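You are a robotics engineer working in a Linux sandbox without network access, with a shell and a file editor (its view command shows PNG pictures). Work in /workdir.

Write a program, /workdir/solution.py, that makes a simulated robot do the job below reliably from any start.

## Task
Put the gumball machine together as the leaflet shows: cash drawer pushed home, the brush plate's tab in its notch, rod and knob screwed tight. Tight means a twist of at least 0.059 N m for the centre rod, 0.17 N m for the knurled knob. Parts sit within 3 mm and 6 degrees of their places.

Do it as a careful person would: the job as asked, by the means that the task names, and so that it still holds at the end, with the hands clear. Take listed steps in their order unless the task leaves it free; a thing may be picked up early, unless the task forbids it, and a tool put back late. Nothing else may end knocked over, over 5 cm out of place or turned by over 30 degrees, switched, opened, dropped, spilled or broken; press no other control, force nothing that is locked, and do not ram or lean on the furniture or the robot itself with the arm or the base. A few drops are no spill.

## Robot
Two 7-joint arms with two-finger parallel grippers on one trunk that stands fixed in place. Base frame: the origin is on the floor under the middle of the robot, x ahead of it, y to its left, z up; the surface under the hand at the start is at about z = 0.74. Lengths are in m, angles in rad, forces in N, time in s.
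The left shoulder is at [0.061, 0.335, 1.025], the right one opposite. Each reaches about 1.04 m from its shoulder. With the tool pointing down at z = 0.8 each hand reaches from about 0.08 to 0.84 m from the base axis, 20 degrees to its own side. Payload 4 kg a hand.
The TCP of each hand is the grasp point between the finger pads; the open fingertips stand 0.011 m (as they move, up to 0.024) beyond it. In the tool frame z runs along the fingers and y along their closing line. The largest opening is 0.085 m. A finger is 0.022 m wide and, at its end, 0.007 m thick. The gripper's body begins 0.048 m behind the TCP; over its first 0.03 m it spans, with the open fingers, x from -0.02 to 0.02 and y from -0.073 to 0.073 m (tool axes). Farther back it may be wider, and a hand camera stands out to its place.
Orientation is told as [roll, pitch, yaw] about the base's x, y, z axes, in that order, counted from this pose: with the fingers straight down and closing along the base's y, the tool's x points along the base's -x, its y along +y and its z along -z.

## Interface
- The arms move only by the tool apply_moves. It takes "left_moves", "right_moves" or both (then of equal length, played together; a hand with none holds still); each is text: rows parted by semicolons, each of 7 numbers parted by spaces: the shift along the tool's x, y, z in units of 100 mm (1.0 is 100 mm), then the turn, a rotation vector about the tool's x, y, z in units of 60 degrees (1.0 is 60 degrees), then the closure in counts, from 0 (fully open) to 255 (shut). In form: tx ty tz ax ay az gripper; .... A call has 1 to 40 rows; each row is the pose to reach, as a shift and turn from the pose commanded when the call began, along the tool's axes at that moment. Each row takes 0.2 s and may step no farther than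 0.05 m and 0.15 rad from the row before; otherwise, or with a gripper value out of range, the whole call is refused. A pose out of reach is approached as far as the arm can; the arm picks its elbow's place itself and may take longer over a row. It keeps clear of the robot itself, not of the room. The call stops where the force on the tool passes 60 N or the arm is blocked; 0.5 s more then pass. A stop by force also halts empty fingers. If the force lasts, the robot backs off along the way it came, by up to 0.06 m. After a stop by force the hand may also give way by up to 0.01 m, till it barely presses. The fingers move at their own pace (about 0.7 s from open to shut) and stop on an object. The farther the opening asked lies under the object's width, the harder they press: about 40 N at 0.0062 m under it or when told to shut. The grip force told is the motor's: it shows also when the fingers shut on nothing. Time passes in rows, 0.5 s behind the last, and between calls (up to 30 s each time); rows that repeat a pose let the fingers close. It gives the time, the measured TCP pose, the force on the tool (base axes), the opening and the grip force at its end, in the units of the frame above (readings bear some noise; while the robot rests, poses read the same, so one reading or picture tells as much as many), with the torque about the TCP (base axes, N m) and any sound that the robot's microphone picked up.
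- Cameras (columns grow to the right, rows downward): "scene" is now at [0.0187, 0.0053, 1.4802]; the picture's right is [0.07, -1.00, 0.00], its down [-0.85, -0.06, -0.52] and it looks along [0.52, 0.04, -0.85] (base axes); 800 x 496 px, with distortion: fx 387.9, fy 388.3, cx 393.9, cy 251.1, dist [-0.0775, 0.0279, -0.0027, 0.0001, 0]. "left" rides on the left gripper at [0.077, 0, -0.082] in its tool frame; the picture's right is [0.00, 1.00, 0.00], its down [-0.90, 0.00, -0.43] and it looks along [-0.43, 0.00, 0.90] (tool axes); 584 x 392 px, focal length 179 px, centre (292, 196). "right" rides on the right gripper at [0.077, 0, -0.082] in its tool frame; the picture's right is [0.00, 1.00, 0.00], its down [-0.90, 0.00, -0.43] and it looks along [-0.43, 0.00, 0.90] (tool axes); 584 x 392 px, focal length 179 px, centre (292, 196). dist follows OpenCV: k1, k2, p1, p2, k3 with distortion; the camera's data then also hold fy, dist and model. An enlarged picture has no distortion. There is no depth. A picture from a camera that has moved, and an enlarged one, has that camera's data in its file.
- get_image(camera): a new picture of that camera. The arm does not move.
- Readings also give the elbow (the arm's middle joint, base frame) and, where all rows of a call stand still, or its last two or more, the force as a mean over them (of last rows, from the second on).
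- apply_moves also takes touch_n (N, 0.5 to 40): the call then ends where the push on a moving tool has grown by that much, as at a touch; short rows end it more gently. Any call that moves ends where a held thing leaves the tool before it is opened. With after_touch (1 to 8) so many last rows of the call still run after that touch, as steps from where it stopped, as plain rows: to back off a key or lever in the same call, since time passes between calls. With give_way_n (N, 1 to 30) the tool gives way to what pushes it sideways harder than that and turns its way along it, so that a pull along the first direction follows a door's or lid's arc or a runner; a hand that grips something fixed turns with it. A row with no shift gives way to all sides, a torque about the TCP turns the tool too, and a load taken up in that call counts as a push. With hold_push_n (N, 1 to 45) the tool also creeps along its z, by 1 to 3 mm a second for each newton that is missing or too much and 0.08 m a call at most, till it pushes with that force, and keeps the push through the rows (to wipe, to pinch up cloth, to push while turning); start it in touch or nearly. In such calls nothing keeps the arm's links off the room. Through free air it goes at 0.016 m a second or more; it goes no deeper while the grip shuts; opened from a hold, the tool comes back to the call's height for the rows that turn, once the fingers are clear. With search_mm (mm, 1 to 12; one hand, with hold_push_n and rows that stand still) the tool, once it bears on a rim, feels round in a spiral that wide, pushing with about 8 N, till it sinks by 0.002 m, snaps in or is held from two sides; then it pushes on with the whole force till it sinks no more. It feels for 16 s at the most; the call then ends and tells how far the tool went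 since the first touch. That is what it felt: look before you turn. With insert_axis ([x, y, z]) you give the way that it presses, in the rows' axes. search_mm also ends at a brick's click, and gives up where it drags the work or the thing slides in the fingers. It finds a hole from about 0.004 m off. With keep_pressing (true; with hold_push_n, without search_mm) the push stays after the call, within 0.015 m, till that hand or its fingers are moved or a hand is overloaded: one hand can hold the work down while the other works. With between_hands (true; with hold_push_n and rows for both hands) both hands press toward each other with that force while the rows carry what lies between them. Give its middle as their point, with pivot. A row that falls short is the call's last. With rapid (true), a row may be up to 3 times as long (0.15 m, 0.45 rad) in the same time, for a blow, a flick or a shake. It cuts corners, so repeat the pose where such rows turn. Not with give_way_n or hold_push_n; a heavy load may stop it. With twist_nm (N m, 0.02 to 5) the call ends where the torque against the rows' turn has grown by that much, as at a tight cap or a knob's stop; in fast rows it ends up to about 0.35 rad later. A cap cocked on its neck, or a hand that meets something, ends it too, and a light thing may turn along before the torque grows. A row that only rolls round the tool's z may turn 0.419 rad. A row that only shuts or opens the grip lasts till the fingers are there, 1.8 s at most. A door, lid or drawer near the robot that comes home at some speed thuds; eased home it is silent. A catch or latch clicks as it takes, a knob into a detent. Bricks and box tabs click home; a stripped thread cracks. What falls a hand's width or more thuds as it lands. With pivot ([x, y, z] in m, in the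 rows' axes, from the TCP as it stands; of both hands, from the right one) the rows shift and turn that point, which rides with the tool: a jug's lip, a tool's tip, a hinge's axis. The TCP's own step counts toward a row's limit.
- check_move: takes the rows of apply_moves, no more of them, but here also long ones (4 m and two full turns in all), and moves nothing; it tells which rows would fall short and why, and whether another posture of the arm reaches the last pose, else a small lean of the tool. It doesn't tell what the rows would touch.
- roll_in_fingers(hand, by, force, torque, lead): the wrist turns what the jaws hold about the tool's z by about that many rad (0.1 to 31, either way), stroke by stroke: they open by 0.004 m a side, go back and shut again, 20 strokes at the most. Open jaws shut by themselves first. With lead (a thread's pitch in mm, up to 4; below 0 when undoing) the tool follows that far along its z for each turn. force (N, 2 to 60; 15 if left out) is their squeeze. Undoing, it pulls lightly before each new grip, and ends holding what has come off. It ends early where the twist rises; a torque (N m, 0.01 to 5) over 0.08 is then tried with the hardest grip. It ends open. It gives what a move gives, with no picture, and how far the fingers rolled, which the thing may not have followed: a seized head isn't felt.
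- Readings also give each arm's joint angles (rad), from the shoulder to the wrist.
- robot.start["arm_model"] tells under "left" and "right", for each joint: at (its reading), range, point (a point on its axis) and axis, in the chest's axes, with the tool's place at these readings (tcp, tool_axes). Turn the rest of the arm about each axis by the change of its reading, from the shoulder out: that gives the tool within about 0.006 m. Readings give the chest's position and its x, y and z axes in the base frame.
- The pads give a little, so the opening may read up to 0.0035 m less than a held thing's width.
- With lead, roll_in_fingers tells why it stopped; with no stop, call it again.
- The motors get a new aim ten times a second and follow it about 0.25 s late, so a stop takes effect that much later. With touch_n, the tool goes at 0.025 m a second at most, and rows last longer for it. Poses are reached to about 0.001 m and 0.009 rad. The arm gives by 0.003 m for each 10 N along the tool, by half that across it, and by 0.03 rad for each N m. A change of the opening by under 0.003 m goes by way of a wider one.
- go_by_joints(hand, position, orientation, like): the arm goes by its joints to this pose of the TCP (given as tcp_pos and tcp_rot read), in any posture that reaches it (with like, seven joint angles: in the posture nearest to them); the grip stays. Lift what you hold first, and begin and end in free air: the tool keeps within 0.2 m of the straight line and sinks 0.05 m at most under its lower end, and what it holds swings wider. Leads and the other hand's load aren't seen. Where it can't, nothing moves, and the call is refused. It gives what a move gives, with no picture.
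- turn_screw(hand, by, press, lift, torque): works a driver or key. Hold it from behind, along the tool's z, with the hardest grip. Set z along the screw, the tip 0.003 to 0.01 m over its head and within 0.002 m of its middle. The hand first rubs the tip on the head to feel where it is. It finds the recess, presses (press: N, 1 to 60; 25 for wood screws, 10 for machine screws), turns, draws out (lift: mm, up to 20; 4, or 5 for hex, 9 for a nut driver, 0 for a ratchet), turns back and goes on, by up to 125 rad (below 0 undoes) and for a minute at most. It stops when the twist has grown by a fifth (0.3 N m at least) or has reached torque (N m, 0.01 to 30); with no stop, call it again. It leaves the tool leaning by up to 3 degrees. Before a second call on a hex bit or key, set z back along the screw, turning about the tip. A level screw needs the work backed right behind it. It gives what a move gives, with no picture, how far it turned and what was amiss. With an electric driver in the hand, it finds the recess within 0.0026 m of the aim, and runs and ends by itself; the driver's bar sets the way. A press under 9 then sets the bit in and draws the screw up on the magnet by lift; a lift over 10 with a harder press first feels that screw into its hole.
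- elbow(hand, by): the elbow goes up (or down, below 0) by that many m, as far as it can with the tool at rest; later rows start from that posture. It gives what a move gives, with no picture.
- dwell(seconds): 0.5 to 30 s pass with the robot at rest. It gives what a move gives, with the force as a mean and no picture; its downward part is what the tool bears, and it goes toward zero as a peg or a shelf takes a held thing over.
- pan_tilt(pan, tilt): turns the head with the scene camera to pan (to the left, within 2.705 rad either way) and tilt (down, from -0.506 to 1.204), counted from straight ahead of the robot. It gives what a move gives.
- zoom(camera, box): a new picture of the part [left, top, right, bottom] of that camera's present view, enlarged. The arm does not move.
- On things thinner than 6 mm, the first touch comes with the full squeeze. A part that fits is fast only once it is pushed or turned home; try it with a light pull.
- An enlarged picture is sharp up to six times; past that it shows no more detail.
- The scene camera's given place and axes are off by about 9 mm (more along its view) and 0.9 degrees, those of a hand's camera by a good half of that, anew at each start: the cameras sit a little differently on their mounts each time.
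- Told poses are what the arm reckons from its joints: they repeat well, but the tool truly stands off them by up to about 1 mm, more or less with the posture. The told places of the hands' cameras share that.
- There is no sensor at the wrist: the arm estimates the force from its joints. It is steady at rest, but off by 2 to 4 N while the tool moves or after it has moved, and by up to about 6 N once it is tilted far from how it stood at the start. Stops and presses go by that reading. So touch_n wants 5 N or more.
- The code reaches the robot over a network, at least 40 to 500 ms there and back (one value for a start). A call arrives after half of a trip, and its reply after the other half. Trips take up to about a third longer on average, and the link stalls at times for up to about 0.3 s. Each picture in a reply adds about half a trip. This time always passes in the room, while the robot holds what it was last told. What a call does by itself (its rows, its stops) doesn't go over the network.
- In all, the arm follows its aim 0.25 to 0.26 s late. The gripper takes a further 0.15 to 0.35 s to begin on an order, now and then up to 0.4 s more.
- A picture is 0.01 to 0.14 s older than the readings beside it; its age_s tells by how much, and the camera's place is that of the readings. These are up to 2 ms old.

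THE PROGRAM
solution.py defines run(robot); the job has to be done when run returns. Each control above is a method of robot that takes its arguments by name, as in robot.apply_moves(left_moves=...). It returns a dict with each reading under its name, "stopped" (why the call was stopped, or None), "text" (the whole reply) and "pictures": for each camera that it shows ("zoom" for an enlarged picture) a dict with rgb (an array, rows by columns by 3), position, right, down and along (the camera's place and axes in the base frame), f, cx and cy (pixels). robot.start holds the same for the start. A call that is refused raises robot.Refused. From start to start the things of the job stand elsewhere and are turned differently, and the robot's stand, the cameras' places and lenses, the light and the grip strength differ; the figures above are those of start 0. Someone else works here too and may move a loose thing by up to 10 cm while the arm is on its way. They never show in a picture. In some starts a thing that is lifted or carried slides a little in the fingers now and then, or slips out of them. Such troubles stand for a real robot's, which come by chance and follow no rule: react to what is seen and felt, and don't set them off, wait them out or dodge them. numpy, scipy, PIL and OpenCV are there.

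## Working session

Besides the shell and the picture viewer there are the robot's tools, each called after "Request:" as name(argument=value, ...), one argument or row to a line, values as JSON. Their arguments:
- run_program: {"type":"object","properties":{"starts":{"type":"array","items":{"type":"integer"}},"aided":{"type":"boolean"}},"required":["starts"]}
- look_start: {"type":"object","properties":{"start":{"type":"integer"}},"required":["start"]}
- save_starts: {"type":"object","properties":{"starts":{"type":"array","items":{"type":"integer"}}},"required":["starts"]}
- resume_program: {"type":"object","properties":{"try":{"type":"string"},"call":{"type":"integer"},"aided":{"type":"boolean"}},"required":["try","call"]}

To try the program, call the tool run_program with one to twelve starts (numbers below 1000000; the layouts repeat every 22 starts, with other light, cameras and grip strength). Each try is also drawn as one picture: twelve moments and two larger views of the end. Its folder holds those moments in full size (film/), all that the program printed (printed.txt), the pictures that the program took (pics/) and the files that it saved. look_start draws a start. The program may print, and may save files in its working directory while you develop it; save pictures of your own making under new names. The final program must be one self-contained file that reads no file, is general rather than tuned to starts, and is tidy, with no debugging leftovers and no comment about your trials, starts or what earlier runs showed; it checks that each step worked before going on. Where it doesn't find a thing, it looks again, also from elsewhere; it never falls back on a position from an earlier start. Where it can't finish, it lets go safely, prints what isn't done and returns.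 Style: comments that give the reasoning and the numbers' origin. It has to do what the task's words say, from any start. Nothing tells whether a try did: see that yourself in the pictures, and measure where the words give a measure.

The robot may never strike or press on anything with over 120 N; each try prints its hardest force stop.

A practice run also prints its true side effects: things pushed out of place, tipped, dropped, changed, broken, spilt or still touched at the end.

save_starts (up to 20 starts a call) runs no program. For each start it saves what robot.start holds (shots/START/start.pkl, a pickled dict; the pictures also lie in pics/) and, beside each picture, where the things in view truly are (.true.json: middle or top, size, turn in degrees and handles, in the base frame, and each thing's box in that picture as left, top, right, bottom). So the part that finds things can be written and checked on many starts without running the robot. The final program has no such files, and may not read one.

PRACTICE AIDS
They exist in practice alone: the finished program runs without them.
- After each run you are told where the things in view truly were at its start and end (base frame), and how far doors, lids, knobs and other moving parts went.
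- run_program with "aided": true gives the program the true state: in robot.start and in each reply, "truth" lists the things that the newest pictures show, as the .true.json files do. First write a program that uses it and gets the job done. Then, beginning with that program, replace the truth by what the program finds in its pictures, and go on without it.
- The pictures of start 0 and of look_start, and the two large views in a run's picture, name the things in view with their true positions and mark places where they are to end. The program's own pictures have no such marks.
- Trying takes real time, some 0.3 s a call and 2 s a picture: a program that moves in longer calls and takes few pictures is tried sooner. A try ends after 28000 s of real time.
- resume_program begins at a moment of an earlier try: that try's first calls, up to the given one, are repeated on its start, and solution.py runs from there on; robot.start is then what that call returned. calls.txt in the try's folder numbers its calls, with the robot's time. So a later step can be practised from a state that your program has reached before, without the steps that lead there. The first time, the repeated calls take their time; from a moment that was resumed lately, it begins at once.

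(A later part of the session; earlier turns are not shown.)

```bash
cd /workdir; cat src/s4* src/s5*
```

```text
# ---------------------------------------------------------------- finding things

CELL = 0.004
CELLS = np.stack(np.meshgrid(np.arange(0.1, 1.3, CELL), np.arange(-0.9, 0.9, CELL), [TABLE],
                             indexing='ij'), axis=-1)[:, :, 0]


def lookup(chart, points):
    """The values that a chart over CELLS has under these points."""
    index = np.rint((points[..., :2] - CELLS[0, 0, :2]) / CELL).astype(int)
    index = np.clip(index, 0, np.array(chart.shape) - 1)
    return chart[index[..., 0], index[..., 1]]


def disc(radius):
    size = 2 * round(radius / CELL) + 1
    return cv2.getStructuringElement(cv2.MORPH_ELLIPSE, (size, size))


def largest(mask):
    """The largest connected piece of a mask."""
    labels = cv2.connectedComponents(mask.astype(np.uint8))[1]
    return labels == 1 + np.bincount(labels[labels > 0] - 1, minlength=1).argmax()


def depth_in(mask):
    """How far each cell lies inside the mask; below 0 outside."""
    inner, outer = (cv2.distanceTransform(m.astype(np.uint8), cv2.DIST_L2, 5) for m in (mask, ~mask))
    return (inner - outer) * CELL


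class Table:
    """Charts of the table, from a picture of the scene camera.

    top:  how far a cell lies inside the free table top.
    room: how far it is from anything tall. Whatever ends the view of the green top (leaflet,
          cartons, wall) counts as tall, and so does all that is behind it.
    backdrop: the top with its notches closed, for a part not yet found may have cut those.
    """

    def __init__(self, view, parts):
        pixels = view.pixels(CELLS)
        green = view.sample(view.colours['other'] < 0.5, pixels).astype(np.uint8)
        green = largest(cv2.morphologyEx(green, cv2.MORPH_OPEN, disc(0.008)))
        if not green.any():
            raise GiveUp('the table is not in sight')
        hull = cv2.fillConvexPoly(np.zeros(green.shape, np.uint8),
                                  cv2.convexHull(cv2.findNonZero(green.astype(np.uint8))), 1) > 0
        offset = (CELLS - view.eye)[..., :2]
        distance = norm(offset, axis=2)
        ray = np.rint((np.arctan2(offset[..., 1], offset[..., 0]) + np.pi) / 0.012).astype(int)
        far = np.full(ray.max() + 1, distance[green].min() + 0.1)
        np.maximum.at(far, ray[green], distance[green])
        # Where a part ends the view, the table goes on as far as on both sides of it.
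        cut = view.sample(view.cover(parts, 6) > 0, pixels) & (abs(distance - far[ray]) < 0.01)
        clear = np.setdiff1d(np.arange(len(far)), ray[cut])
        for i in np.unique(ray[cut]):
            after = np.searchsorted(clear, i)
            far[i] = max(far[i], far[clear[max(after - 1, 0):after + 1]].min())
        low = distance <= far[ray]
        for name, pose in parts.items():
            low |= norm((CELLS - pose[:3, 3])[..., :2], axis=2) < SHAPES[name].radius
        self.top, self.room = depth_in(hull & low), depth_in(low)
        self.backdrop = cv2.morphologyEx((self.top > 0.006).astype(np.uint8), cv2.MORPH_CLOSE, disc(0.1))


def steps(span, step):
    return np.arange(-round(span / step), round(span / step) + 1) * step


def settle_on(view, shape, pose, span, turn=0.1):
    """The frame of a part that is known to within span and turn. Its height and lean stay."""
    period, radius = shape.period, shape.radius
    if lying(pose):
        period, radius = 2 * np.pi, max(radius, shape.height / 2)
    fine = min(1.5 * MM, radius / 8)
    for step in sorted({max(min(span / 6, radius / 4), fine), fine}, reverse=True):
        poses = [turned(pose, put(pose, shape.middle), t * UP) for t in steps(min(period / 2, turn), step / radius)]
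        shifts = np.array(list(product(steps(span, step), steps(span, step), [0])))
        pose = view.search(shape, poses, shifts, step)
        span, turn = 1.4 * step, 1.4 * step / radius
    return view.fit(shape, pose, np.r_[SLIDE, TURN[:period > 0]])


def at_any_height(view, shape, pose, span):
    """The same for a camera whose mount is not yet measured, and whose height may be 20 mm off."""
    ray = view.eye - put(pose, shape.middle)
    poses = (settle_on(view, shape, moved(pose, np.r_[z * ray / ray[2], 0, 0, 0]), span) for z in steps(0.02, 0.004))
    return view.fit(shape, view.best(shape, poses), np.r_[SLIDE, LIFT, TURN[:shape.period > 0]])


def loosened(view, shape, pose):
    """The frame with any height and lean, if the picture speaks for that: the part may rest on
    something, or be caught on its way down."""
    middle = put(pose, shape.middle)
    leans = [np.zeros(3), *(lean * unit(way) for lean in steps(0.4, 0.1)[5:] for way in np.arange(12) * np.pi / 6)]
    ray = (view.eye - middle) / (view.eye - middle)[2]
    shifts = np.array([[x, y, 0] + z * ray for x, y, z in
                       product(steps(0.003, 0.0015), steps(0.003, 0.0015), steps(0.008, 0.004) + 0.004)])
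    starts = (pose, view.search(shape, [turned(pose, middle, lean) for lean in leans], shifts, 0.0015))
    # A round part's turn about its own axis doesn't show, and is left alone.
    freedom = np.r_[SLIDE, LIFT, np.c_[np.zeros((3, 3)), pose[:3, :3].T][:3 if shape.period else 2]]
    free = view.best(shape, (view.fit(shape, start, freedom) for start in starts))
    differs = free[:3, 2] @ pose[:3, 2] < np.cos(LEVEL) or put(free, shape.middle)[2] - middle[2] > 0.002
    sunk = shape.ground(free)[2, 3] < TABLE - 0.002
    better = view.evidence(shape, free) > 1.1 * max(view.evidence(shape, pose), 0) + 2
    return free if differs and better and not sunk else pose


def locate(view, shape, guess, span, refine=settle_on):
    """The frame of a part whose turn is unknown."""
    pose = settle_on(view, shape, guess, span, np.inf)
    poses = [pose]
    if shape.flip:
        poses.append(pose @ upright((2 * shape.flip * MM, 0), np.pi, 0))
    if lying(pose):     # a coarse search tells neither where its ends are nor which is which
        shifts = steps(shape.height / 4, MM)[:, None] * pose[:3, 2] * [1, 1, 0]
        poses = [view.search(shape, [turned(pose, put(pose, shape.middle), turn * UP)], shifts, MM)
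                 for turn in (0, np.pi)]
    if len(poses) > 1 or refine is not settle_on:
        poses = [refine(view, shape, pose, 0.005) for pose in poses]
    return view.best(shape, poses)


def turned_to_fit(view, shape, pose):
    """The frame with its turn searched anew: a small thing like the plate's tab only counts once
    the place is exact."""
    turns = steps(shape.period / 2, 1.5 * MM / shape.radius)
    pose = view.search(shape, [pose @ upright((0, 0), turn, 0) for turn in turns], np.zeros((1, 3)), 1.5 * MM)
    return view.fit(shape, pose, np.r_[SLIDE, TURN])


def front_of(view, body):
    """The body's frame with its four sides told apart, or None if the view doesn't tell. Seen from
    above, the chrome coin handle stands out before the table, which shows on both its flanks."""
    chrome = view.colours['other'] * (1 - view.colours['red'])
    sides, signs = [body @ upright((0, 0), i * np.pi / 2, 0) for i in range(4)], np.full(4, np.nan)
    for i, side in enumerate(sides):
        handle, flanks = (view.project(shape, side)[1] for shape in (HANDLE, FLANKS))
        if view.sample(1 - view.blind, handle).sum() > 10:
            signs[i] = view.sample(chrome, handle).mean() - view.sample(chrome, flanks).sum() / max(len(flanks), 5)
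    likely, possible = np.flatnonzero(signs > 0.55), np.flatnonzero(~(signs < 0.2))
    return next((sides[found[0]] for found in (likely, possible) if len(found) == 1), None)


def candidates(view, name, table, rest):
    """Frames where the picture may show this part resting so, with their matches. Patches of the
    part's colour and size are proposed, and the edges decide."""
    shape = SHAPES[name]
    radius, height = np.array(shape.patch) * MM
    height = put(rest, height * UP)[2]
    raised = CELLS + height * UP
    behind = view.eye + (raised - view.eye) * (view.eye[2] - TABLE) / (view.eye[2] - TABLE - height)
    colour = view.sample(view.colours[shape.colour] * (1 - view.hidden), view.pixels(raised))
    colour = (colour * lookup(table.backdrop, behind)).astype(np.float32)
    inner, outer = (cv2.filter2D(colour, -1, disc(r) / disc(r).sum()) for r in (radius, 1.6 * radius))
    score = cv2.GaussianBlur(inner - 0.6 * outer, (0, 0), 1)
    peaks = np.argwhere((score == cv2.dilate(score, disc(0.7 * radius)))
                        & (score > max(0.3 * score.max(), 0.05)))
    found = []
    for i, j in sorted(peaks, key=lambda at: -score[at[0], at[1]])[:3 if shape.period else 7]:
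        span = 0.036 if name == 'rod' else max(0.5 * shape.radius, 0.01)
        pose = locate(view, shape, upright(CELLS[i, j]) @ rest, span)
        found.append((view.match(shape, pose)[0], pose))
    return found

# ---------------------------------------------------------------- the arms
# A hand's pose is (x, y, z, heading, tilt, cant). With no tilt and cant the fingers point down,
# and the heading is the way from the TCP to the hand's camera. A tilt swings the fingers toward
# the camera's side, a cant sideways. Changing the heading alone keeps a held part level.

UPPER_ARM, FOREARM, HAND = 0.4208, 0.3143, 0.3095   # from the arm's model
STRETCH = 0.718                                     # shoulder to wrist; the straight arm has 0.735
PLAIN_POSTURE = [0, 0.24, 0, 1.2, 0, 1.0, 0]        # the joints of a parked arm with none twisted
OVERTURN = np.diag([-1.0, 1, -1])                   # the tool's axes when its told turn is zero


def tool_frame(pose):
    c, s = np.cos(pose[3]), np.sin(pose[3])
    return frame(pose[:3], np.array([[c, s, 0], [s, -c, 0], [0, 0, -1]]) @ spin([pose[5], pose[4], 0]))


def pose_of(tool, heading):
    """The pose of this tool frame, with its heading within half a turn of the given one."""
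    heading += wrap(np.arctan2(tool[1, 0] + tool[0, 1], tool[0, 0] - tool[1, 1]) - heading)
    level = tool_frame([0, 0, 0, heading, 0, 0])
    cant, tilt, _ = Rotation.from_matrix(level[:3, :3].T @ tool[:3, :3]).as_rotvec()
    return np.r_[tool[:3, 3], heading, tilt, cant]


def shifted(pose, shift):
    return np.r_[pose[:3] + shift, pose[3:]]


def backed(pose, distance):
    """The pose, drawn back along the fingers."""
    return shifted(pose, -distance * tool_frame(pose)[:3, 2])


def look_pose(point, heading, tilt, height):
    """The pose, this high over the point, whose camera has the point clear of the fingers:
    0.27 rad from their direction."""
    camera = 0.077 * np.array([np.cos(tilt), np.sin(tilt)]) + 0.082 * np.array([-np.sin(tilt), np.cos(tilt)])
    ahead = camera[0] + (height + camera[1]) * np.tan(tilt - 0.27)
    return np.r_[point - ahead * unit(heading) + height * UP, heading, tilt, 0]


def between(a, b, step, turn):
    """Even steps from pose a to pose b, without a."""
    count = max(1, int(np.ceil(max(norm((b - a)[:3]) / step, norm((b - a)[3:]) / turn))))
    return [a + (b - a) * (i + 1) / count for i in range(count)]


def fingertip(opening):
    """How far the fingertips stand beyond the TCP. They swing on links 57 mm long."""
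    return np.sqrt(0.05715 ** 2 - (opening / 2 - 0.0055) ** 2) - 0.0324


def finger_solids(opening):
    """What of the hand its camera sees: pads, fingers, links and palm, in the tool's frame."""
    half, tip = opening / 2 / MM, fingertip(opening) / MM
    right = [corners(-12, 12, half - 1.2, half + 8, tip - 38, tip + 0.5),
             corners(-14, 14, half + 5, half + 19, tip - 60, tip - 17),
             np.r_[corners(-20, 20, half - 1, half + 32, tip - 44, tip - 42), corners(-20, 20, 5, 75, -62, -58)]]
    return [solid * MM for solid in (*right, *(solid * [1, -1, 1] for solid in right),
                                     corners(-38, 38, -40, 40, -85, -48))]


def hand_lumps(opening):
    """The hand as lumps (x, y, z, level radius, half height) in the tool's frame."""
    half, tip = opening / 2 / MM, fingertip(opening) / MM
    right = [(6, half + 4, tip - 6, 7), (-6, half + 4, tip - 6, 7), (0, half + 8, tip - 28, 13),
             (0, half + 14, tip - 55, 20), (0, 53, -58, 21), (0, 22, -68, 21), (52, 22, -150, 26)]
    middle = [(0, 0, -116, 39), (0, 0, -170, 48), (0, 0, -240, 50),     # palm and wrist
              (90, 0, -94, 20), (62, 0, -95, 16), (-38, 0, -98, 18)]    # camera, bracket, plug
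    lumps = np.array(right + [(x, -y, z, r) for x, y, z, r in right] + middle) * MM
    return lumps[:, [0, 1, 2, 3, 3]]


class Arm:
    """One arm, its hand and the hand's camera."""

    def __init__(self, robot, side):
        self.robot, self.side = robot, side
        self.sign = 1 if side == 'left' else -1
        self.shoulder = np.array([0.061, 0.335 * self.sign, 1.025])
        # High, and out of the scene camera's view and the other arm's way.
        self.parking = np.array([0.67, 0.32 * self.sign, 1.24, 0, 0.7, 0])
        # The last joint is mid-range when the camera is on the far side, so it tells the winding.
        start = robot.start[side + '_tcp_pos']
        self.pose = np.r_[start, self.azimuth(start) - self.sign * robot.start[side + '_joint angles'][6], 0, 0]
        self.read(robot.start)
        self.follow()
        self.closure = 0
        self.whole_picture = robot.start['pictures'][side]
        self.camera = np.linalg.inv(self.tool) @ camera_of(self.whole_picture)
        self.mount = np.zeros(6)
        self.calibrated = False
        self.load = None            # the name of the part in the fingers,
        self.held = None            # and its frame in the tool's
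        self.exit = []              # the poses that lead out of a tight place

    def read(self, reply):
        turn = Rotation.from_euler('xyz', reply[self.side + '_tcp_rot']).as_matrix()
        self.tool = frame(reply[self.side + '_tcp_pos'], turn @ OVERTURN)
        self.opening, self.joints = reply[self.side + '_opening'], np.array(reply[self.side + '_joint angles'])
        self.real = pose_of(self.tool, self.pose[3])

    def follow(self):
        """After a stop or a push, the commanded pose has followed the hand."""
        self.pose, self.marks = self.real, np.zeros((0, 6))

    def reckon(self):
        """Rows count from the commanded pose, which is not told. After a stop it is known only from
        one reading, and 5 mrad there are 3 mm after a long way. So the poses since then are fitted
        to their readings at rest, each as six marks round the TCP."""
        marks = 0.13 * np.r_[np.eye(3), -np.eye(3)]     # here 3 mrad weigh as much as 0.4 mm
        self.marks = np.r_[self.marks, np.c_[put(tool_frame(self.pose), marks), put(self.tool, marks)]]
        middle = self.marks.mean(axis=0)
        aimed, reached = np.hsplit(self.marks - middle, 2)
        turn = Rotation.align_vectors(reached, aimed)[0].as_matrix()
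        change = frame(middle[3:] - turn @ middle[:3], turn)
        self.marks[:, :3] = put(change, self.marks[:, :3])
        self.pose = pose_of(change @ tool_frame(self.pose), self.pose[3])

    def parked(self):
        return norm(self.pose - self.parking) < 0.02

    def untwist(self):
        """An arm may begin with its shoulder half a turn round and bent backward. Rows keep it so,
        and it then can't swing across. Parked, it has room to change its posture."""
        if abs(self.joints - PLAIN_POSTURE).max() > 1.2:
            turn = Rotation.from_matrix(tool_frame(self.parking)[:3, :3] @ OVERTURN).as_euler('xyz')
            with suppress(self.robot.Refused):      # it may still do as it is
                self.read(self.robot.go_by_joints(hand=self.side, position=self.parking[:3].tolist(),
                                                  orientation=turn.tolist(), like=PLAIN_POSTURE))
                self.follow()

    def azimuth(self, point):
        return np.arctan2(point[1] - self.shoulder[1], point[0] - self.shoulder[0])

    def pose_for(self, part, held):
        """The pose that brings a part, held so, to this frame."""
        return pose_of(part @ np.linalg.inv(held), self.azimuth(part[:3, 3]))

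    def wrist(self, pose):
        """The wrist as seen from the shoulder, and the least and greatest level distance that it
        can have at its height. Nearer in, the upper arm would stand upright and flip over."""
        wrist = backed(pose, HAND)[:3] - self.shoulder
        least = UPPER_ARM * np.sin(0.2) + np.sqrt(max(
            FOREARM ** 2 - (UPPER_ARM * np.cos(0.2) - wrist[2]) ** 2, 0.2 ** 2))
        return wrist, least, np.sqrt(max(STRETCH ** 2 - wrist[2] ** 2, least ** 2))

    def reaches(self, pose):
        """Whether the arm takes this pose with some way left in every joint."""
        wrist, least, most = self.wrist(pose)
        azimuth = np.arctan2(wrist[1], wrist[0])
        if not least - MM <= norm(wrist[:2]) <= most + MM or abs(pose[3] - azimuth) > 2.55:
            return False
        slope = np.arctan2(wrist[2], norm(wrist[:2])) - np.arccos(
            (FOREARM ** 2 + wrist @ wrist - UPPER_ARM ** 2) / (2 * FOREARM * norm(wrist)))
        ahead, _, up = tool_frame(pose)[:3, 2] @ spin(azimuth * UP) @ spin([0, -slope, 0])
        # The hand has to hang under the forearm's line: on its way across, the wrist would flip over.
        return up < -0.1 and 0.3 < np.arccos(np.clip(ahead, -1, 1)) < 1.95

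    def in_reach(self, pose):
        """The pose, shifted toward the shoulder or away from it as far as the reach demands."""
        wrist, least, most = self.wrist(pose)
        distance = norm(wrist[:2])
        return shifted(pose, wrist * [1, 1, 0] * (np.clip(distance, least, most) / distance - 1))

    def play(self, poses, **options):
        """One row for each pose. Returns why the arm stopped short, or None."""
        while poses:
            # A call has 40 rows at most, and its turns stay under half a turn to be unambiguous.
            count = next((i for i, pose in enumerate(poses[:40]) if abs(pose[3] - self.pose[3]) > 2.8), 40)
            batch, poses = poses[:count], poses[count:]
            back = np.linalg.inv(tool_frame(self.pose))
            rows = []
            for pose in batch:
                change = back @ tool_frame(pose)
                row = np.r_[change[:3, 3] * 10, Rotation.from_matrix(change[:3, :3]).as_rotvec() * 3 / np.pi]
                rows.append(' '.join(f'{value:.5f}' for value in row) + f' {self.closure}')
            reply = self.robot.apply_moves(**{self.side + '_moves': ';'.join(rows)}, **options)
            self.read(reply)
            self.pose, stopped, off = batch[-1], reply['stopped'], self.real - batch[-1]
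            # A load or a push bends the arm by some mm; much more than that is a fault.
            if not stopped and 'hold_push_n' not in options and (norm(off[:3]) > 0.02 or norm(off[3:]) > 0.08):
                stopped = 'it fell short'
            if stopped or 'hold_push_n' in options:
                self.follow()
            if self.load and 'left the tool' in (stopped or ''):
                self.read(self.robot.dwell(seconds=1))      # the fingers close on what is left
            if self.load and self.opening < GRIPS[self.load].width / 3:
                name, self.load = self.load, None
                raise Setback(f'the {name} has slipped out of the fingers', name, self.tool @ self.held)
            if stopped:
                return stopped
        return None

    def move(self, *goals, speed=0.15, touch=0):
        """Goes straight from goal to goal. With touch (N), returns whether it met something."""
        poses = [self.pose]
        for goal in goals:
            poses += between(poses[-1], goal, speed * 0.2, 0.13)
        stopped = self.play(poses[1:], **({'touch_n': touch} if touch else {}))
        if stopped and not touch:
            raise Setback(f'the {self.side} arm was stopped: {stopped}')
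        return bool(stopped)

    def leave(self):
        """Backs out of a tight place."""
        way, self.exit = self.exit, []
        self.move(*way, speed=0.08)

    def press(self, poses, force, **options):
        """Plays these poses while it pushes straight down."""
        down = [round(float(value), 4) for value in -self.tool[2, :3]]
        self.play(poses, hold_push_n=force, insert_axis=down, **options)

    def set_fingers(self, opening):
        """A count of closure is 0.335 mm."""
        self.closure = int(np.clip(round((0.0853 - opening) / 0.000335), 0, 255))
        self.play([self.pose])

    def release(self, opening):
        self.load = None
        self.set_fingers(opening)

    def roll(self, angle, torque):
        """Screws with the fingers. Returns how far they turned, and whether the twist was reached."""
        self.load = None
        reply = self.robot.roll_in_fingers(hand=self.side, by=angle, force=15, torque=torque,
                                           lead=float(np.copysign(PITCH / MM, angle)))
        self.read(reply)
        self.follow()
        self.closure = int(np.clip(round((0.0853 - self.opening) / 0.000335), 0, 255))
        return reply['fingers rolled'], 'twist' in (reply['stopped'] or '')

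    def view(self, points):
        """An enlarged picture of these points. The camera's frame is taken from the hand's at
        rest, so that what is measured in it goes with the poses that the hand is sent to."""
        self.read(self.robot.dwell(seconds=0.5))
        self.reckon()
        told = self.tool @ self.camera
        box = zoom_box(self.whole_picture, told @ frame(self.mount[:3], spin(self.mount[3:])), points)
        view = View(self.robot.zoom(camera=self.side, box=box)['pictures']['zoom'], told, self.mount)
        view.hidden = view.blind = view.outline(self.tool, finger_solids(self.opening))
        return view

    def shadow(self, view, tool):
        """A mask of what the held part hides in a view, with the tool at this frame."""
        return view.outline(tool @ self.held, SHAPES[self.load].solids if self.load != 'globe' else [])

    def would_see(self, pose, shape, place):
        """The share of a shape's edges that would show past fingers and load from this pose."""
        tool = tool_frame(pose)
        view = View(self.whole_picture, tool @ self.camera, self.mount)
        view.hidden = view.outline(tool, finger_solids(self.opening)) | self.shadow(view, tool)
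        return view.sample(1 - view.hidden, view.project(shape, place)[1]).mean()
```

```bash
cd /workdir; cat src/s7*; cat dev/v23.py; cat dev/hook.py
```

```text
# ---------------------------------------------------------------- keeping track

SEARCH = ('body', 'block', 'lid', 'wheel', 'drawer', 'ring', 'plate', 'globe', 'knob')  # the plainest first
# A part matches by 0.35 to 0.8 in the scene camera and by 0.5 to 0.9 in a hand's, less in the
# shade of the fingers; other things seldom by more than 0.3.
FAINT, LIKELY, SURE = 0.2, 0.28, 0.4
# The views for measuring a camera's mount: turn, tilt, height over the part, shift to the side.
# Turns tell the camera's place, heights and tilts its direction. The last repeats the first.
ROUND = ((0, 0, 0.05, 0), (2, 0, 0.05, 0), (-2, 0, 0.05, 0), (0, 0, 0.19, 0.09), (0, 0, 0.19, -0.09),
         (0, 0.55, 0.06, 0), (0, 0, 0.05, 0))
MOUNT_UNITS = np.array([MM, MM, MM, 0.002, 0.002, 0.002])


def surroundings(shape, pose, margin):
    """Points that span the part and a margin round it."""
    return (put(pose, shape.hull)[:, None] + margin * unit(np.arange(4) * np.pi / 2)).reshape(-1, 3)


class Scout:
    """Moves the arms about and knows where the things are."""

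    def __init__(self, robot):
        self.robot = robot
        self.arms = [Arm(robot, side) for side in ('left', 'right')]
        self.things = {}            # name: frame
        self.mounted = []           # the parts that are on the machine
        self.doubted = set()        # the things that may no longer be at their frames
        self.fallen = set()         # those that may no longer stand level on the table
        self.missed = set()         # those that a hunt has not found
        self.mistaken = []          # names and frames that a closer look has ruled out
        self.close_ups = {}         # name: the arm and the view that it was last inspected with
        self.scene_mount = np.zeros(6)
        self.scene_error = 0.035    # how far the scene camera errs on the table, till it is measured
        self.scene_box = None
        self.furnishings = 0        # a mask of all that the head sees but the table and the parts
        self.planner = None

    def go(self, arm, goal):
        """Takes a hand to the goal, with the other out of the way. An empty hand travels above
        all loose things, wherever they may have been put; a part is carried as low as it can be."""
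        for other in self.arms:
            if other is not arm and not other.parked():
                self.travel(other, other.parking)
        self.travel(arm, goal)

    def travel(self, arm, goal):
        lumps = laden(arm.load, arm.held) if arm.load else hand_lumps(arm.opening)
        least = min(arm.pose[2], goal[2]) if arm.load else TABLE + 0.19
        stopped = arm.play(self.planner.route(arm, goal, lumps, without(self.things, arm.load), least))
        if stopped:
            arm.exit = [arm.in_reach(shifted(arm.pose, 0.08 * UP))]
            raise Setback(f'the {arm.side} arm was stopped: {stopped}')

    def park(self):
        for arm in self.arms:
            if not arm.parked():
                if self.planner:
                    self.travel(arm, arm.parking)
                else:       # the hands begin above everything
                    arm.move(np.r_[0.52, 0.3 * arm.sign, 1.12, 0, 0, 0], arm.parking)
            arm.untwist()

    def look_at(self, point, arms=None):
        """Takes a hand to where it sees this point from above. Returns its arm."""
        plan = best_of(self.planner.lookouts(point, self.things, arms))
        if not plan:
            raise Setback('no hand can look at the machine', 'body')
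        self.go(plan.arm, plan.grip)
        return plan.arm

    def pegged(self):
        """Whether the rod stands on its block, as it does at first."""
        if 'rod' not in self.things:
            return True
        rod = self.things['rod']
        return ('rod' not in self.fallen and abs(rod[2, 3] - TABLE - PEG) < MM
                and apart(rod, self.things.get('block', rod)) < 0.01)

    def over_machine(self, name, pose):
        """Whether a part at this frame is on the machine, or would fall onto it."""
        ground = SHAPES[name].ground(pose)
        return ground[2, 3] > TABLE + 0.06 and apart(ground, self.things['body']) < 0.1

    def note(self, name, pose):
        """Notes a thing's frame, and those of the things that ride on it."""
        if name == 'body' and name in self.things:
            change = pose @ np.linalg.inv(self.things[name])
            self.things.update({part: change @ self.things[part] for part in self.mounted})
        if name == 'block' and self.pegged():
            self.things['rod'] = moved(pose, np.r_[PEG * UP, 0, 0, 0])
        self.things[name] = pose

    def doubt(self, name, dropped=None):
        """Has a thing looked for at the next survey. Till then it is steered round where it was,
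        or under the frame that it has dropped from."""
        if name == 'rod' and self.pegged():
            self.doubted.add('block')
        if name in self.mounted:
            self.mounted.remove(name)
            dropped = self.things[name]
        if dropped is not None and name in ORDER:
            ground = SHAPES[name].ground(dropped)
            ground[2, 3] = TABLE + PEG * (apart(ground, self.things['block']) < 0.03)
            self.things[name] = landing_of(name, self.things['body']) if self.over_machine(name, dropped) else ground
            self.fallen.add(name)
        self.doubted.add(name)
        self.mistaken = [entry for entry in self.mistaken if entry[0] not in self.doubted]

    def scene_view(self):
        """An enlarged picture of the table from the head."""
        self.park()
        if not self.scene_box:
            self.robot.pan_tilt(pan=0.1, tilt=0.85)
            whole = self.robot.get_image(camera='scene')['pictures']['scene']
            top = CELLS[Table(View(whole, camera_of(whole), self.scene_mount), {}).top > 0]
            top = top[norm(top[:, :2], axis=1) < 1.05]
            self.scene_box = zoom_box(whole, camera_of(whole), np.r_[top - 0.03 * UP, top + 0.1 * UP])
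        picture = self.robot.zoom(camera='scene', box=self.scene_box)['pictures']['zoom']
        view = View(picture, camera_of(picture), self.scene_mount)
        view.blind = view.blind | self.furnishings
        return view

    def chart(self, view):
        table = Table(view, self.things)
        table.room -= self.scene_error
        self.planner = Planner(self.arms, table)

    def ruled_out(self, name, pose):
        middle = SHAPES[name].middle
        return any(name == other and norm(put(pose, middle) - put(place, middle)) < 0.015
                   for other, place in self.mistaken)

    def guesses(self, view, name, least):
        """The frames where this view shows the thing at least so well, the best first."""
        view.hide(without(self.things, name, *(self.mounted if name == 'body' else ['rod'] * (name == 'block'))))
        found = [entry for rest in SHAPES[name].rests[:None if name in self.fallen else 1]
                 for entry in candidates(view, name, self.planner.table, rest)]
        return [pose for match, pose in sorted(found, key=lambda entry: -entry[0])
                if match > least and not self.ruled_out(name, pose)][:3]

    def sightings(self, view, name):
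        """Where the head sees a thing, unless that is where it is known to be; the best first."""
        shape, known, match = SHAPES[name], self.things.get(name), 0
        if name == 'rod' and (self.pegged() or name not in self.doubted):
            return []       # too thin for the head to watch
        if name in self.fallen and name in self.doubted:
            return [known] * bool(self.over_machine(name, known)) + self.guesses(view, name, LIKELY)
        if known is not None:
            view.focus(known, self.things)
            match = view.match(shape, settle_on(view, shape, known, 0.003 + self.scene_error))[0]
        return self.guesses(view, name, max(LIKELY, match + 0.1)) if match < SURE else []

    def survey(self):
        """Looks over the table. What is new, has moved or is in doubt is then inspected by a hand."""
        view = self.scene_view()
        self.chart(view)
        self.doubted |= set(SEARCH) - set(self.things)
        known, news = dict(self.things), {}
        for name in (*SEARCH, 'rod'):
            news[name] = [] if name in self.mounted else self.sightings(view, name)
            if news[name]:
                self.note(name, news[name][0])
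        if not any(news.values()) and not self.doubted:
            # While all parts are accounted for, the rest can be told from them.
            if not self.scene_error:
                rest = largest((view.colours['other'] > 0.5) & (view.cover(self.things, 8) == 0))
                self.furnishings = cv2.dilate(rest.astype(np.uint8), np.ones((7, 7), np.uint8))
            return
        self.chart(view)
        for name, poses in news.items():
            if poses and not any(self.inspect(name, pose) for pose in poses):
                if name in known:
                    self.note(name, known[name])
                else:
                    del self.things[name]
            if name in self.doubted:
                self.hunt(name)
        self.chart(view)

    def inspect(self, name, guess):
        """Has a hand look at the thing from above. Returns whether it is there."""
        if self.ruled_out(name, guess):
            return False
        pose = self.measure_fallen(name, guess) if name in self.fallen else self.measure(name, guess)
        if pose is None:
            self.mistaken.append((name, guess))
            return False
        self.note(name, pose)
        self.doubted.discard(name)
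        self.missed.discard(name)
        # A part that stands on its thread may be held by it, and is not lifted off again.
        if name in THREAD and self.over_machine(name, pose) and lean_of(pose) < LEVEL:
            landing = landing_of(name, self.things['body'])
            if apart(pose, landing) < 0.003 and pose[2, 3] < landing[2, 3] + 0.002:
                self.mounted.append(name)
                self.fallen.discard(name)
        return True

    def measure(self, name, guess):
        """The frame of a thing that stands level near the guess, or None."""
        # Under the globe the body hardly shows, but the machine's top marks its axis as well.
        mark = next((top for top in ('lid', 'ring', 'globe') if name == 'body' and top in self.mounted), name)
        shape, aim = (SHAPES[name], guess) if mark == name else (MOUNTED[mark], seat_of(mark, guess))
        span = 0.012 + self.scene_error
        for plan in self.planner.lookouts(put(aim, shape.height * UP), self.things):
            self.go(plan.arm, plan.grip)
            view = plan.arm.view(surroundings(shape, aim, span))
            view.focus(aim, without(self.things, name, *self.mounted))
            pose = locate(view, shape, aim, span, settle_on if plan.arm.calibrated else at_any_height)
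            if view.match(shape, pose)[0] < SURE:
                break
            if mark in ('body', 'plate'):
                pose = front_of(view, pose) if mark == 'body' else turned_to_fit(view, shape, pose)
            if pose is not None:
                self.close_ups[mark] = (plan.arm, view)
                return upright(pose[:2, 3], yaw_of(pose if mark == name else guess), guess[2, 3])
        return None

    def propped(self, view, name, pose):
        """The frame of a fallen part, with another lean if it is round or has something to lean on."""
        shape = SHAPES[name]
        if shape.ball and lying(pose):
            return view.fit(shape, pose, np.r_[SLIDE, LIFT, np.c_[np.zeros((2, 3)), pose[:3, :2].T]], (4, 2.5, 1.5, 0.8))
        if all(apart(shape.ground(pose), place) > shape.spread(pose) + SHAPES[other].radius
               for other, place in without(self.things, name).items()):
            return pose
        return loosened(view, shape, pose)

    def measure_fallen(self, name, guess):
        """The frame of a part that lies in any way near the guess, or None."""
        shape, ground = SHAPES[name], SHAPES[name].ground(guess)
        size = max(shape.radius, shape.height / 2)
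        # In a wider search, any long edge nearby would outweigh a small part.
        span, reach = min(0.03, 0.8 * size), size + 0.03
        # From a little in front of it, its sides show as well.
        for plan in self.planner.lookouts(put(ground, shape.middle) - 0.04 * unit(0.0), self.things)[:1]:
            self.go(plan.arm, plan.grip)
            view = plan.arm.view(put(ground, corners(-reach, reach, -reach, reach, 0, shape.height)))
            view.hide(around(self.things, name, ground))
            pose = view.best(shape, (self.propped(view, name, locate(view, shape, ground @ rest, span))
                                     for rest in shape.rests))
            match, shown = view.match(shape, pose)
            # The straight edges of cartons and leaflet match a rod fairly well, but have table on one side
            # at most. A part at the table's edge still has more than that.
            bare = view.bareness(shape, pose, without(self.things, name))
            if match > SURE and shown > 0.6 and bare > (0.75 if name == 'rod' else 0.5):
                return turned_to_fit(view, shape, pose) if name == 'plate' else pose
        return None

    def hunt(self, name):
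        """Looks with the hands for a thing: where it was, and from there all over the table."""
        spots = CELLS[::50, ::50][self.planner.table.top[::50, ::50] > -0.04]
        if name in self.things:
            if self.inspect(name, self.things[name]):
                return
            self.fallen |= {name} & set(ORDER)
            start = self.things[name][:3, 3]
        else:       # what the head has never seen is most likely behind the body
            start = self.things['body'][:3, 3] * [1.15, 1.15, 1] if 'body' in self.things else spots.mean(axis=0)
        for spot in sorted(spots, key=lambda spot: norm(spot - start)):
            for plan in self.planner.lookouts(spot, self.things)[:1]:
                self.go(plan.arm, plan.grip)
                view = plan.arm.view(spot + corners(-0.15, 0.15, -0.15, 0.15, 0, 0))
                if any(self.inspect(name, pose) for pose in self.guesses(view, name, LIKELY)):
                    return
        if name in self.missed:
            raise GiveUp(f'the {name} is nowhere on the table')
        self.missed.add(name)
        raise Setback(f'the {name} is not to be found', name)

    def calibrate(self, arm):
        """Measures the mount of a hand's camera: only the true one lets views from all round
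        agree on where a part stands."""
        def poses_for(name):
            top = put(self.things[name], SHAPES[name].height * UP)
            azimuth = arm.azimuth(top)
            poses = [shifted(look_pose(top, azimuth + turn, tilt, height), side * unit(azimuth + np.pi / 2))
                     for turn, tilt, height, side in ROUND]
            return [pose for pose in map(arm.in_reach, poses)
                    if self.planner.price(arm, [pose], hand_lumps(0.085), self.things) < 0.25 + abs(pose[4])]

        def merit(name):
            return len(poses_for(name)) - 8 * abs(norm(self.things[name][:2, 3] - arm.shoulder[:2]) - 0.52)

        name = max(('body', 'wheel', 'ring', 'drawer', 'lid', 'plate'), key=merit)
        shape, part, views, seen = SHAPES[name], self.things[name], [], []
        for pose in poses_for(name):
            self.go(arm, pose)
            views.append(arm.view(surroundings(shape, part, 0.02)))
            views[-1].focus(part, self.things)
            seen.append(at_any_height(views[-1], shape, part, 0.021))
            if views[-1].match(shape, seen[-1])[0] < SURE:
                raise Setback(f'the {name} is no longer where it was', name)
        mount, freedom = arm.mount, np.r_[SLIDE, TURN[:shape.period > 0]] * [MM, MM, MM, 0.02, 0.02, 0.02]

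        def misses(x):
            for view in views:
                view.remount(mount + x[:6] * MOUNT_UNITS)
            return [view.misses(moved(part, x[6:] @ freedom), edges) for view, edges in zip(views, snapped)]

        for tolerance in (5, 0.5, 0.25):
            snapped = [view.snap(shape, pose, 0.8 * MM) for view, pose in zip(views, seen)]
            x = solve(lambda x: np.concatenate(misses(x)), 6 + len(freedom), tolerance)
            worst = max(np.median(abs(miss)) if len(miss) else np.inf for miss in misses(x))
            mount, part = mount + x[:6] * MOUNT_UNITS, moved(part, x[6:] @ freedom)
            seen = [view.fit(shape, part, np.r_[SLIDE, LIFT], (1.5, 0.8)) for view in views]
        if len(views) < 4 or worst > 0.6:
            raise Setback(f'the views of the {arm.side} camera disagree', name)
        arm.mount, arm.calibrated = mount, True
        self.close_ups[name] = (arm, views[-1])
        for name, (other, view) in self.close_ups.items():
            if other is arm and name in self.things:
                view.remount(mount)
                self.note(name, settle_on(view, SHAPES[name], self.things[name], 0.015))

    def calibrate_scene(self):
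        """Measures the mount of the scene camera on the things that the hands have measured."""
        view, pairs = self.scene_view(), []
        for name in SEARCH:
            view.hide({})
            seen = settle_on(view, SHAPES[name], self.things[name], self.scene_error)
            if view.match(SHAPES[name], seen)[0] > SURE:
                pairs.append((self.things[name], view.snap(SHAPES[name], seen, 2 * MM)))
        if len(pairs) < 4:
            raise Setback('the head sees too few of the parts')

        def misses(x):
            view.remount(self.scene_mount + x * MOUNT_UNITS)
            # The weight keeps the pull toward the told mount in proportion to the hands' errors.
            return 0.1 * np.concatenate([view.misses(pose, edges) for pose, edges in pairs])

        for tolerance in (2, 0.3, 0.1):
            self.scene_mount = self.scene_mount + solve(misses, 6, tolerance) * MOUNT_UNITS
        self.scene_error = 0.0
exec(open('/workdir/dev/t10.py').read().split("if sys.argv[0].endswith('t10.py')")[0])
run=sys.argv[1]; job,L=state(run,int(sys.argv[2])); name=sys.argv[3]; shape=SHAPES[name]
np.set_printoptions(precision=1,suppress=True)
ims=[]
for n,e in L.items():
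    if n<int(sys.argv[2]) or n>int(sys.argv[4]): continue
    v,pic=view_of(e,job.scene_mount if e['cam']=='scene' else None)
    if e['cam']=='scene' or e['why']=='hunt':
        if e['cam']=='scene': v.blind=v.blind|job.furnishings
        job.mistaken=[]; job.fallen.add(name)
        print(n,e['cam'],'guesses',[(put(p,shape.middle)[:2]*1000,round(np.degrees(lean_of(p))),round(v.match(shape,p)[0],2)) for p in job.guesses(v,name,LIKELY)])
    elif e['why']=='measure_fallen':
        c=v.eye+v.axes[:,2]*(TABLE+.01-v.eye[2])/v.axes[2,2]
        ray=v.axes@np.r_[(v.size/2-v.centre)/v.focal,1]; ground=upright(v.eye+ray*(TABLE+.01-v.eye[2])/ray[2])
        v.hide(around(job.things,name,ground))
        pose=v.best(shape,(job.propped(v,name,locate(v,shape,ground@rest,min(.03,.8*max(shape.radius,shape.height/2)))) for rest in shape.rests))
        m,s=v.match(shape,pose); b=v.bareness(shape,pose,without(job.things,name))
        print(n,'fallen',put(pose,shape.middle)*1000,'axis',pose[:3,2].round(2).tolist(),'m %.2f/%.2f bare %.2f'%(m,s,b),'ACCEPT'*bool(m>SURE and s>.6 and b>.5))
        if m>SURE: ims.append(drawv(v,pic,[(shape,pose)]))
mosaic(ims[:12],4,size=(438,294))


# ======== DEV HOOK
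import time as _t, pickle as _p, traceback as _tb
np.set_printoptions(precision=1, suppress=True, linewidth=200)
_TR = {}; _STATES = {}; _LOG = []; _S = dict(n=0, clock=0, t0=_t.time())
def _tpose(t):
    n = t['name'].split()[-1]; y = np.radians(t['yaw']); c = np.array(t['centre'])
    c = c + {'body': .006, 'plate': .0027}.get(n, 0) * unit(y + np.pi / 2)
    return upright(c, y, t['foot_top_z'][0])
def _err(name, pose):
    t = _TR.get(name)
    if not t: return ''
    T = _tpose(t); per = SHAPES[name].period
    return 'err %s%s tt%s' % ((pose - T)[:3, 3] * 1000, ' y%.1f' % np.degrees(wrap(yaw_of(pose) - yaw_of(T), per)) if per else '', t.get('tilt'))
def _say(*a): print('[%d %.0fs]' % (_S['n'], _S['clock']), *a)
class _Robot:
    def __init__(s, r): s.r = r; s.start = r.start; s.Refused = r.Refused
    def __getattr__(s, k):
        def call(**kw):
            rep = getattr(s.r, k)(**kw); _S['n'] += 1; _S['clock'] = rep.get('clock', _S['clock']); _S['rep'] = rep
            for t in rep.get('truth') or []:
                nm = t['name'].split()[-1]; old = _TR.get(nm); _TR[nm] = t
                if old and nm in SHAPES and nm not in _S.setdefault('handled', set()) and not any(a.load == nm for a in _S['job'].arms) and norm(np.subtract(old['centre'], t['centre'])) > .003:
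                    _say('  MOVED', nm, np.subtract(t['centre'], old['centre']) * 1000, 'yaw', t['yaw'] - old['yaw'], 'tilt', t.get('tilt'))
                if k == 'zoom' and not any(a.load == nm for a in _S['job'].arms): _S.setdefault('handled', set()).discard(nm)
            for a in _S['job'].arms if 'job' in _S else []:
                if a.load: _S.setdefault('handled', set()).update([a.load] + (_S['job'].mounted if a.load == 'body' else []))
            for sd in ('left', 'right'):
                j = np.array(rep.get(sd + '_joint angles', [0, 0, 0, 1, 0, 1, 0]))
                if (j[5] < .3 or abs(j[4]) > 2 or abs(j[6]) > 2.9 or j[5] > 1.98 or abs(j[2]) > 1.2) and norm(j - _S.get(sd, 0)) > .2: _say('  JOINTS', sd, np.round(j, 2).tolist(), 'elbow', rep[sd + '_elbow']); _S[sd] = j
            snd = [l for l in rep['text'].split('\n') if 'sound' in l.lower() or 'microphone' in l.lower()]
            if snd or rep.get('stopped') and 'as much as was asked' not in rep['stopped'] and 'twist' not in rep['stopped']: _say('  !', k, rep.get('stopped'), snd)
            if 'job' in _S:
                j = _S['job']
                _STATES[_S['n']] = _p.dumps(({a: b for a, b in vars(j).items() if a not in ('robot', 'arms', 'planner', 'close_ups')},
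                    [{a: b for a, b in vars(m).items() if a not in ('robot', 'whole_picture')} for m in j.arms]))
            if k == 'zoom':
                pic = rep['pictures']['zoom']; _S['pic'] = _S['n']
                _LOG.append(dict(n=_S['n'], cam=kw['camera'], truth=rep.get('truth'), pic={**{a: b for a, b in pic.items() if a != 'rgb'}}))
            return rep
        return call
def _wrap(cls, name, after=None, before=None):
    old = getattr(cls, name)
    def new(self, *a, **k):
        if before: before(self, *a, **k)
        r = old(self, *a, **k)
        if after: after(self, r, *a, **k)
        return r
    setattr(cls, name, new)
def _viewed(arm, v, pts):
    _LOG[-1].update(told=v.told, mount=arm.mount.copy(), tool=arm.tool.copy(), opening=arm.opening, load=arm.load, held=arm.held, things=dict(_S['job'].things), why=_tb.extract_stack()[-3].name)
_wrap(Arm, 'view', _viewed)
def _matched(v, r, shape, pose):
    why = _tb.extract_stack()[-3].name
    if why in ('candidates', 'sightings', 'calibrate_scene', 'locate'): return
    name = [n for d in (SHAPES, MOUNTED) for n, s in d.items() if s.hull is shape.hull][0]
    _LOG[-1].setdefault('fits', []).append((name, shape.hull is not SHAPES[name].hull, pose))
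    if why != 'calibrate' or r[0] < .5: _say(' ', why, name, 'm %.2f/%.2f' % r, 'lean %.1f' % np.degrees(lean_of(pose)), _err(name, pose))
_wrap(View, 'match', _matched)
_wrap(Job, 'calibrate', lambda j, r, arm: _say('calibrated', arm.side, arm.mount * 1000))
_wrap(Job, 'calibrate_scene', lambda j, r: _say('scene', j.scene_mount * 1000, '|', ' '.join('%s %s' % (n, _err(n, T)[4:].split(' tt')[0]) for n, T in j.things.items())))
_wrap(Job, 'grasp', lambda j, r, n, p: _say('  opening %.1f' % (p.arm.opening * 1000)), lambda j, n, p: _say('GRASP', n, p.arm.side, 'h %.2f t %.2f cost %.2f' % (p.grip[3], p.grip[4], p.cost)))
_wrap(Job, 'lower', lambda j, r, arm, g, *u, **k: _say('  lowered short %.1f' % (r * 1000), 'off', ((arm.tool @ arm.held) - g)[:2, 3] * 1000, 'F', np.array(_S['rep'][arm.side + '_ft_force'])))
_wrap(Arm, 'press', lambda a, r, *x, **k: _say('  pressed, foot z %.1f' % (((a.tool @ a.held)[2, 3] - TABLE) * 1000)))
_wrap(Job, 'drawer_gap', lambda j, r, arm: _say('  gap %.1f' % (r * 1000)))
_wrap(Job, 'set_aside', None, lambda j, n, l, s: _say('ASIDE', n))
_wrap(Job, 'shift_body', None, lambda j, s: _say('SLIDE', (s - j.things['body'])[:2, 3] * 1000))
_wrap(Job, 'inspect', lambda j, r, n, g: (not r or n in ('body', 'plate')) and _say('  inspected', n, r, _err(n, j.things[n]) if r else ''))
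_wrap(Job, 'put_back', None, lambda j, a: _say('PUT BACK', a.load))
_wrap(Job, 'doubt', None, lambda j, n, d=None: _say('DOUBT', n, '' if d is None else 'dropped from %s' % (d[:3, 3] * 1000)))
def _fallen(j, r, n, g):
    t = _TR.get(n, {})
    _say('  fallen', n, None if r is None else 'mid %s lean %.1f' % (put(r, SHAPES[n].middle) * 1000, np.degrees(lean_of(r))), 'true', np.array(t.get('centre', [0])) * 1000, t.get('tilt'))
_wrap(Job, 'measure_fallen', _fallen)
def _inhand(j, r, arm):
    _say('  held: grip point at', put(arm.held, np.array(GRIPS[arm.load].point)) * 1000, 'lean %.1f' % np.degrees(lean_of(arm.tool @ arm.held)))
_wrap(Job, 'look_in_hand', _inhand)
_wrap(Job, 'hunt', None, lambda j, n: _say('HUNT', n))
_wrap(Arm, 'roll', lambda a, r, *x: _say('  rolled', r, 'z %.1f' % ((a.real[2] - TABLE) * 1000)))
_wrap(Job, '__init__', lambda j, r, rb: _S.update(job=j))
_run = run
def run(robot):
    try: _run(_Robot(robot))
    except Exception: print(_tb.format_exc())
    _p.dump(_LOG, open('log.pkl', 'wb')); _p.dump(_STATES, open('states.pkl', 'wb'))
    _say('END real %.0fs cpu %.0fs' % (_t.time() - _S['t0'], _t.process_time()))

def _resume(robot, run, n, **given):
    """A job in the state that it had after call n (a zoom) of that run."""
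    import glob, os
    d = '/workdir/runs/' + run; L = _p.load(open(d + '/log.pkl', 'rb'))
    files = sorted(glob.glob(d + '/pics/*_zoom.png'), key=lambda f: int(f.split('/')[-1].split('_')[0]))
    st = _p.load(open('/workdir/shots/0/start.pkl', 'rb'))
    r = _Robot(robot); _S['n'] = n
    r.start = dict(robot.start); r.start['pictures'] = {c: robot.get_image(camera=c)['pictures'][c] for c in ('left', 'right')}
    job = Job(r)
    if os.path.exists(d + '/states.pkl'):
        a, b = _p.loads(_p.load(open(d + '/states.pkl', 'rb'))[n]); vars(job).update(a)
        for arm, x in zip(job.arms, b): vars(arm).update(x); arm.read(robot.start)
    else:
        for arm in job.arms:
            e = [e for e in L if e['cam'] == arm.side and e['n'] <= n][-1]
            arm.mount, arm.calibrated = e['mount'], True
            if e['n'] == n: arm.load, arm.held, job.things = e['load'], e['held'], dict(e['things'])
            arm.closure = 255 if arm.load else int(np.clip(round((0.0853 - arm.opening) / 0.000335), 0, 255))
            if norm(arm.pose[:3] - arm.parking[:3]) < .005: arm.pose = arm.parking
        line = [l for l in open(d + '/printed.txt') if ' scene [' in l][0]
        job.scene_mount = np.array(line.split('scene [')[1].split(']')[0].split(), float) / 1000; job.scene_error = 0.; job.site = job.things['body']
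    vars(job).update(given)
    sc = [(e, f) for e, f in zip(L, files) if e['cam'] == 'scene' and e['n'] <= n]
    if sc:
        e, f = sc[-1]; pic = dict(e['pic'], rgb=cv2.imread(f)[:, :, ::-1].copy())
        job.chart(View(pic, camera_of(pic), job.scene_mount))
    return job
def _dev(f):
    def run(robot):
        try: f(robot)
        except Exception: print(_tb.format_exc())
        _p.dump(_LOG, open('log.pkl', 'wb')); _p.dump(_STATES, open('states.pkl', 'wb'))
        _say('END real %.0fs cpu %.0fs' % (_t.time() - _S['t0'], _t.process_time()))
    return run
```

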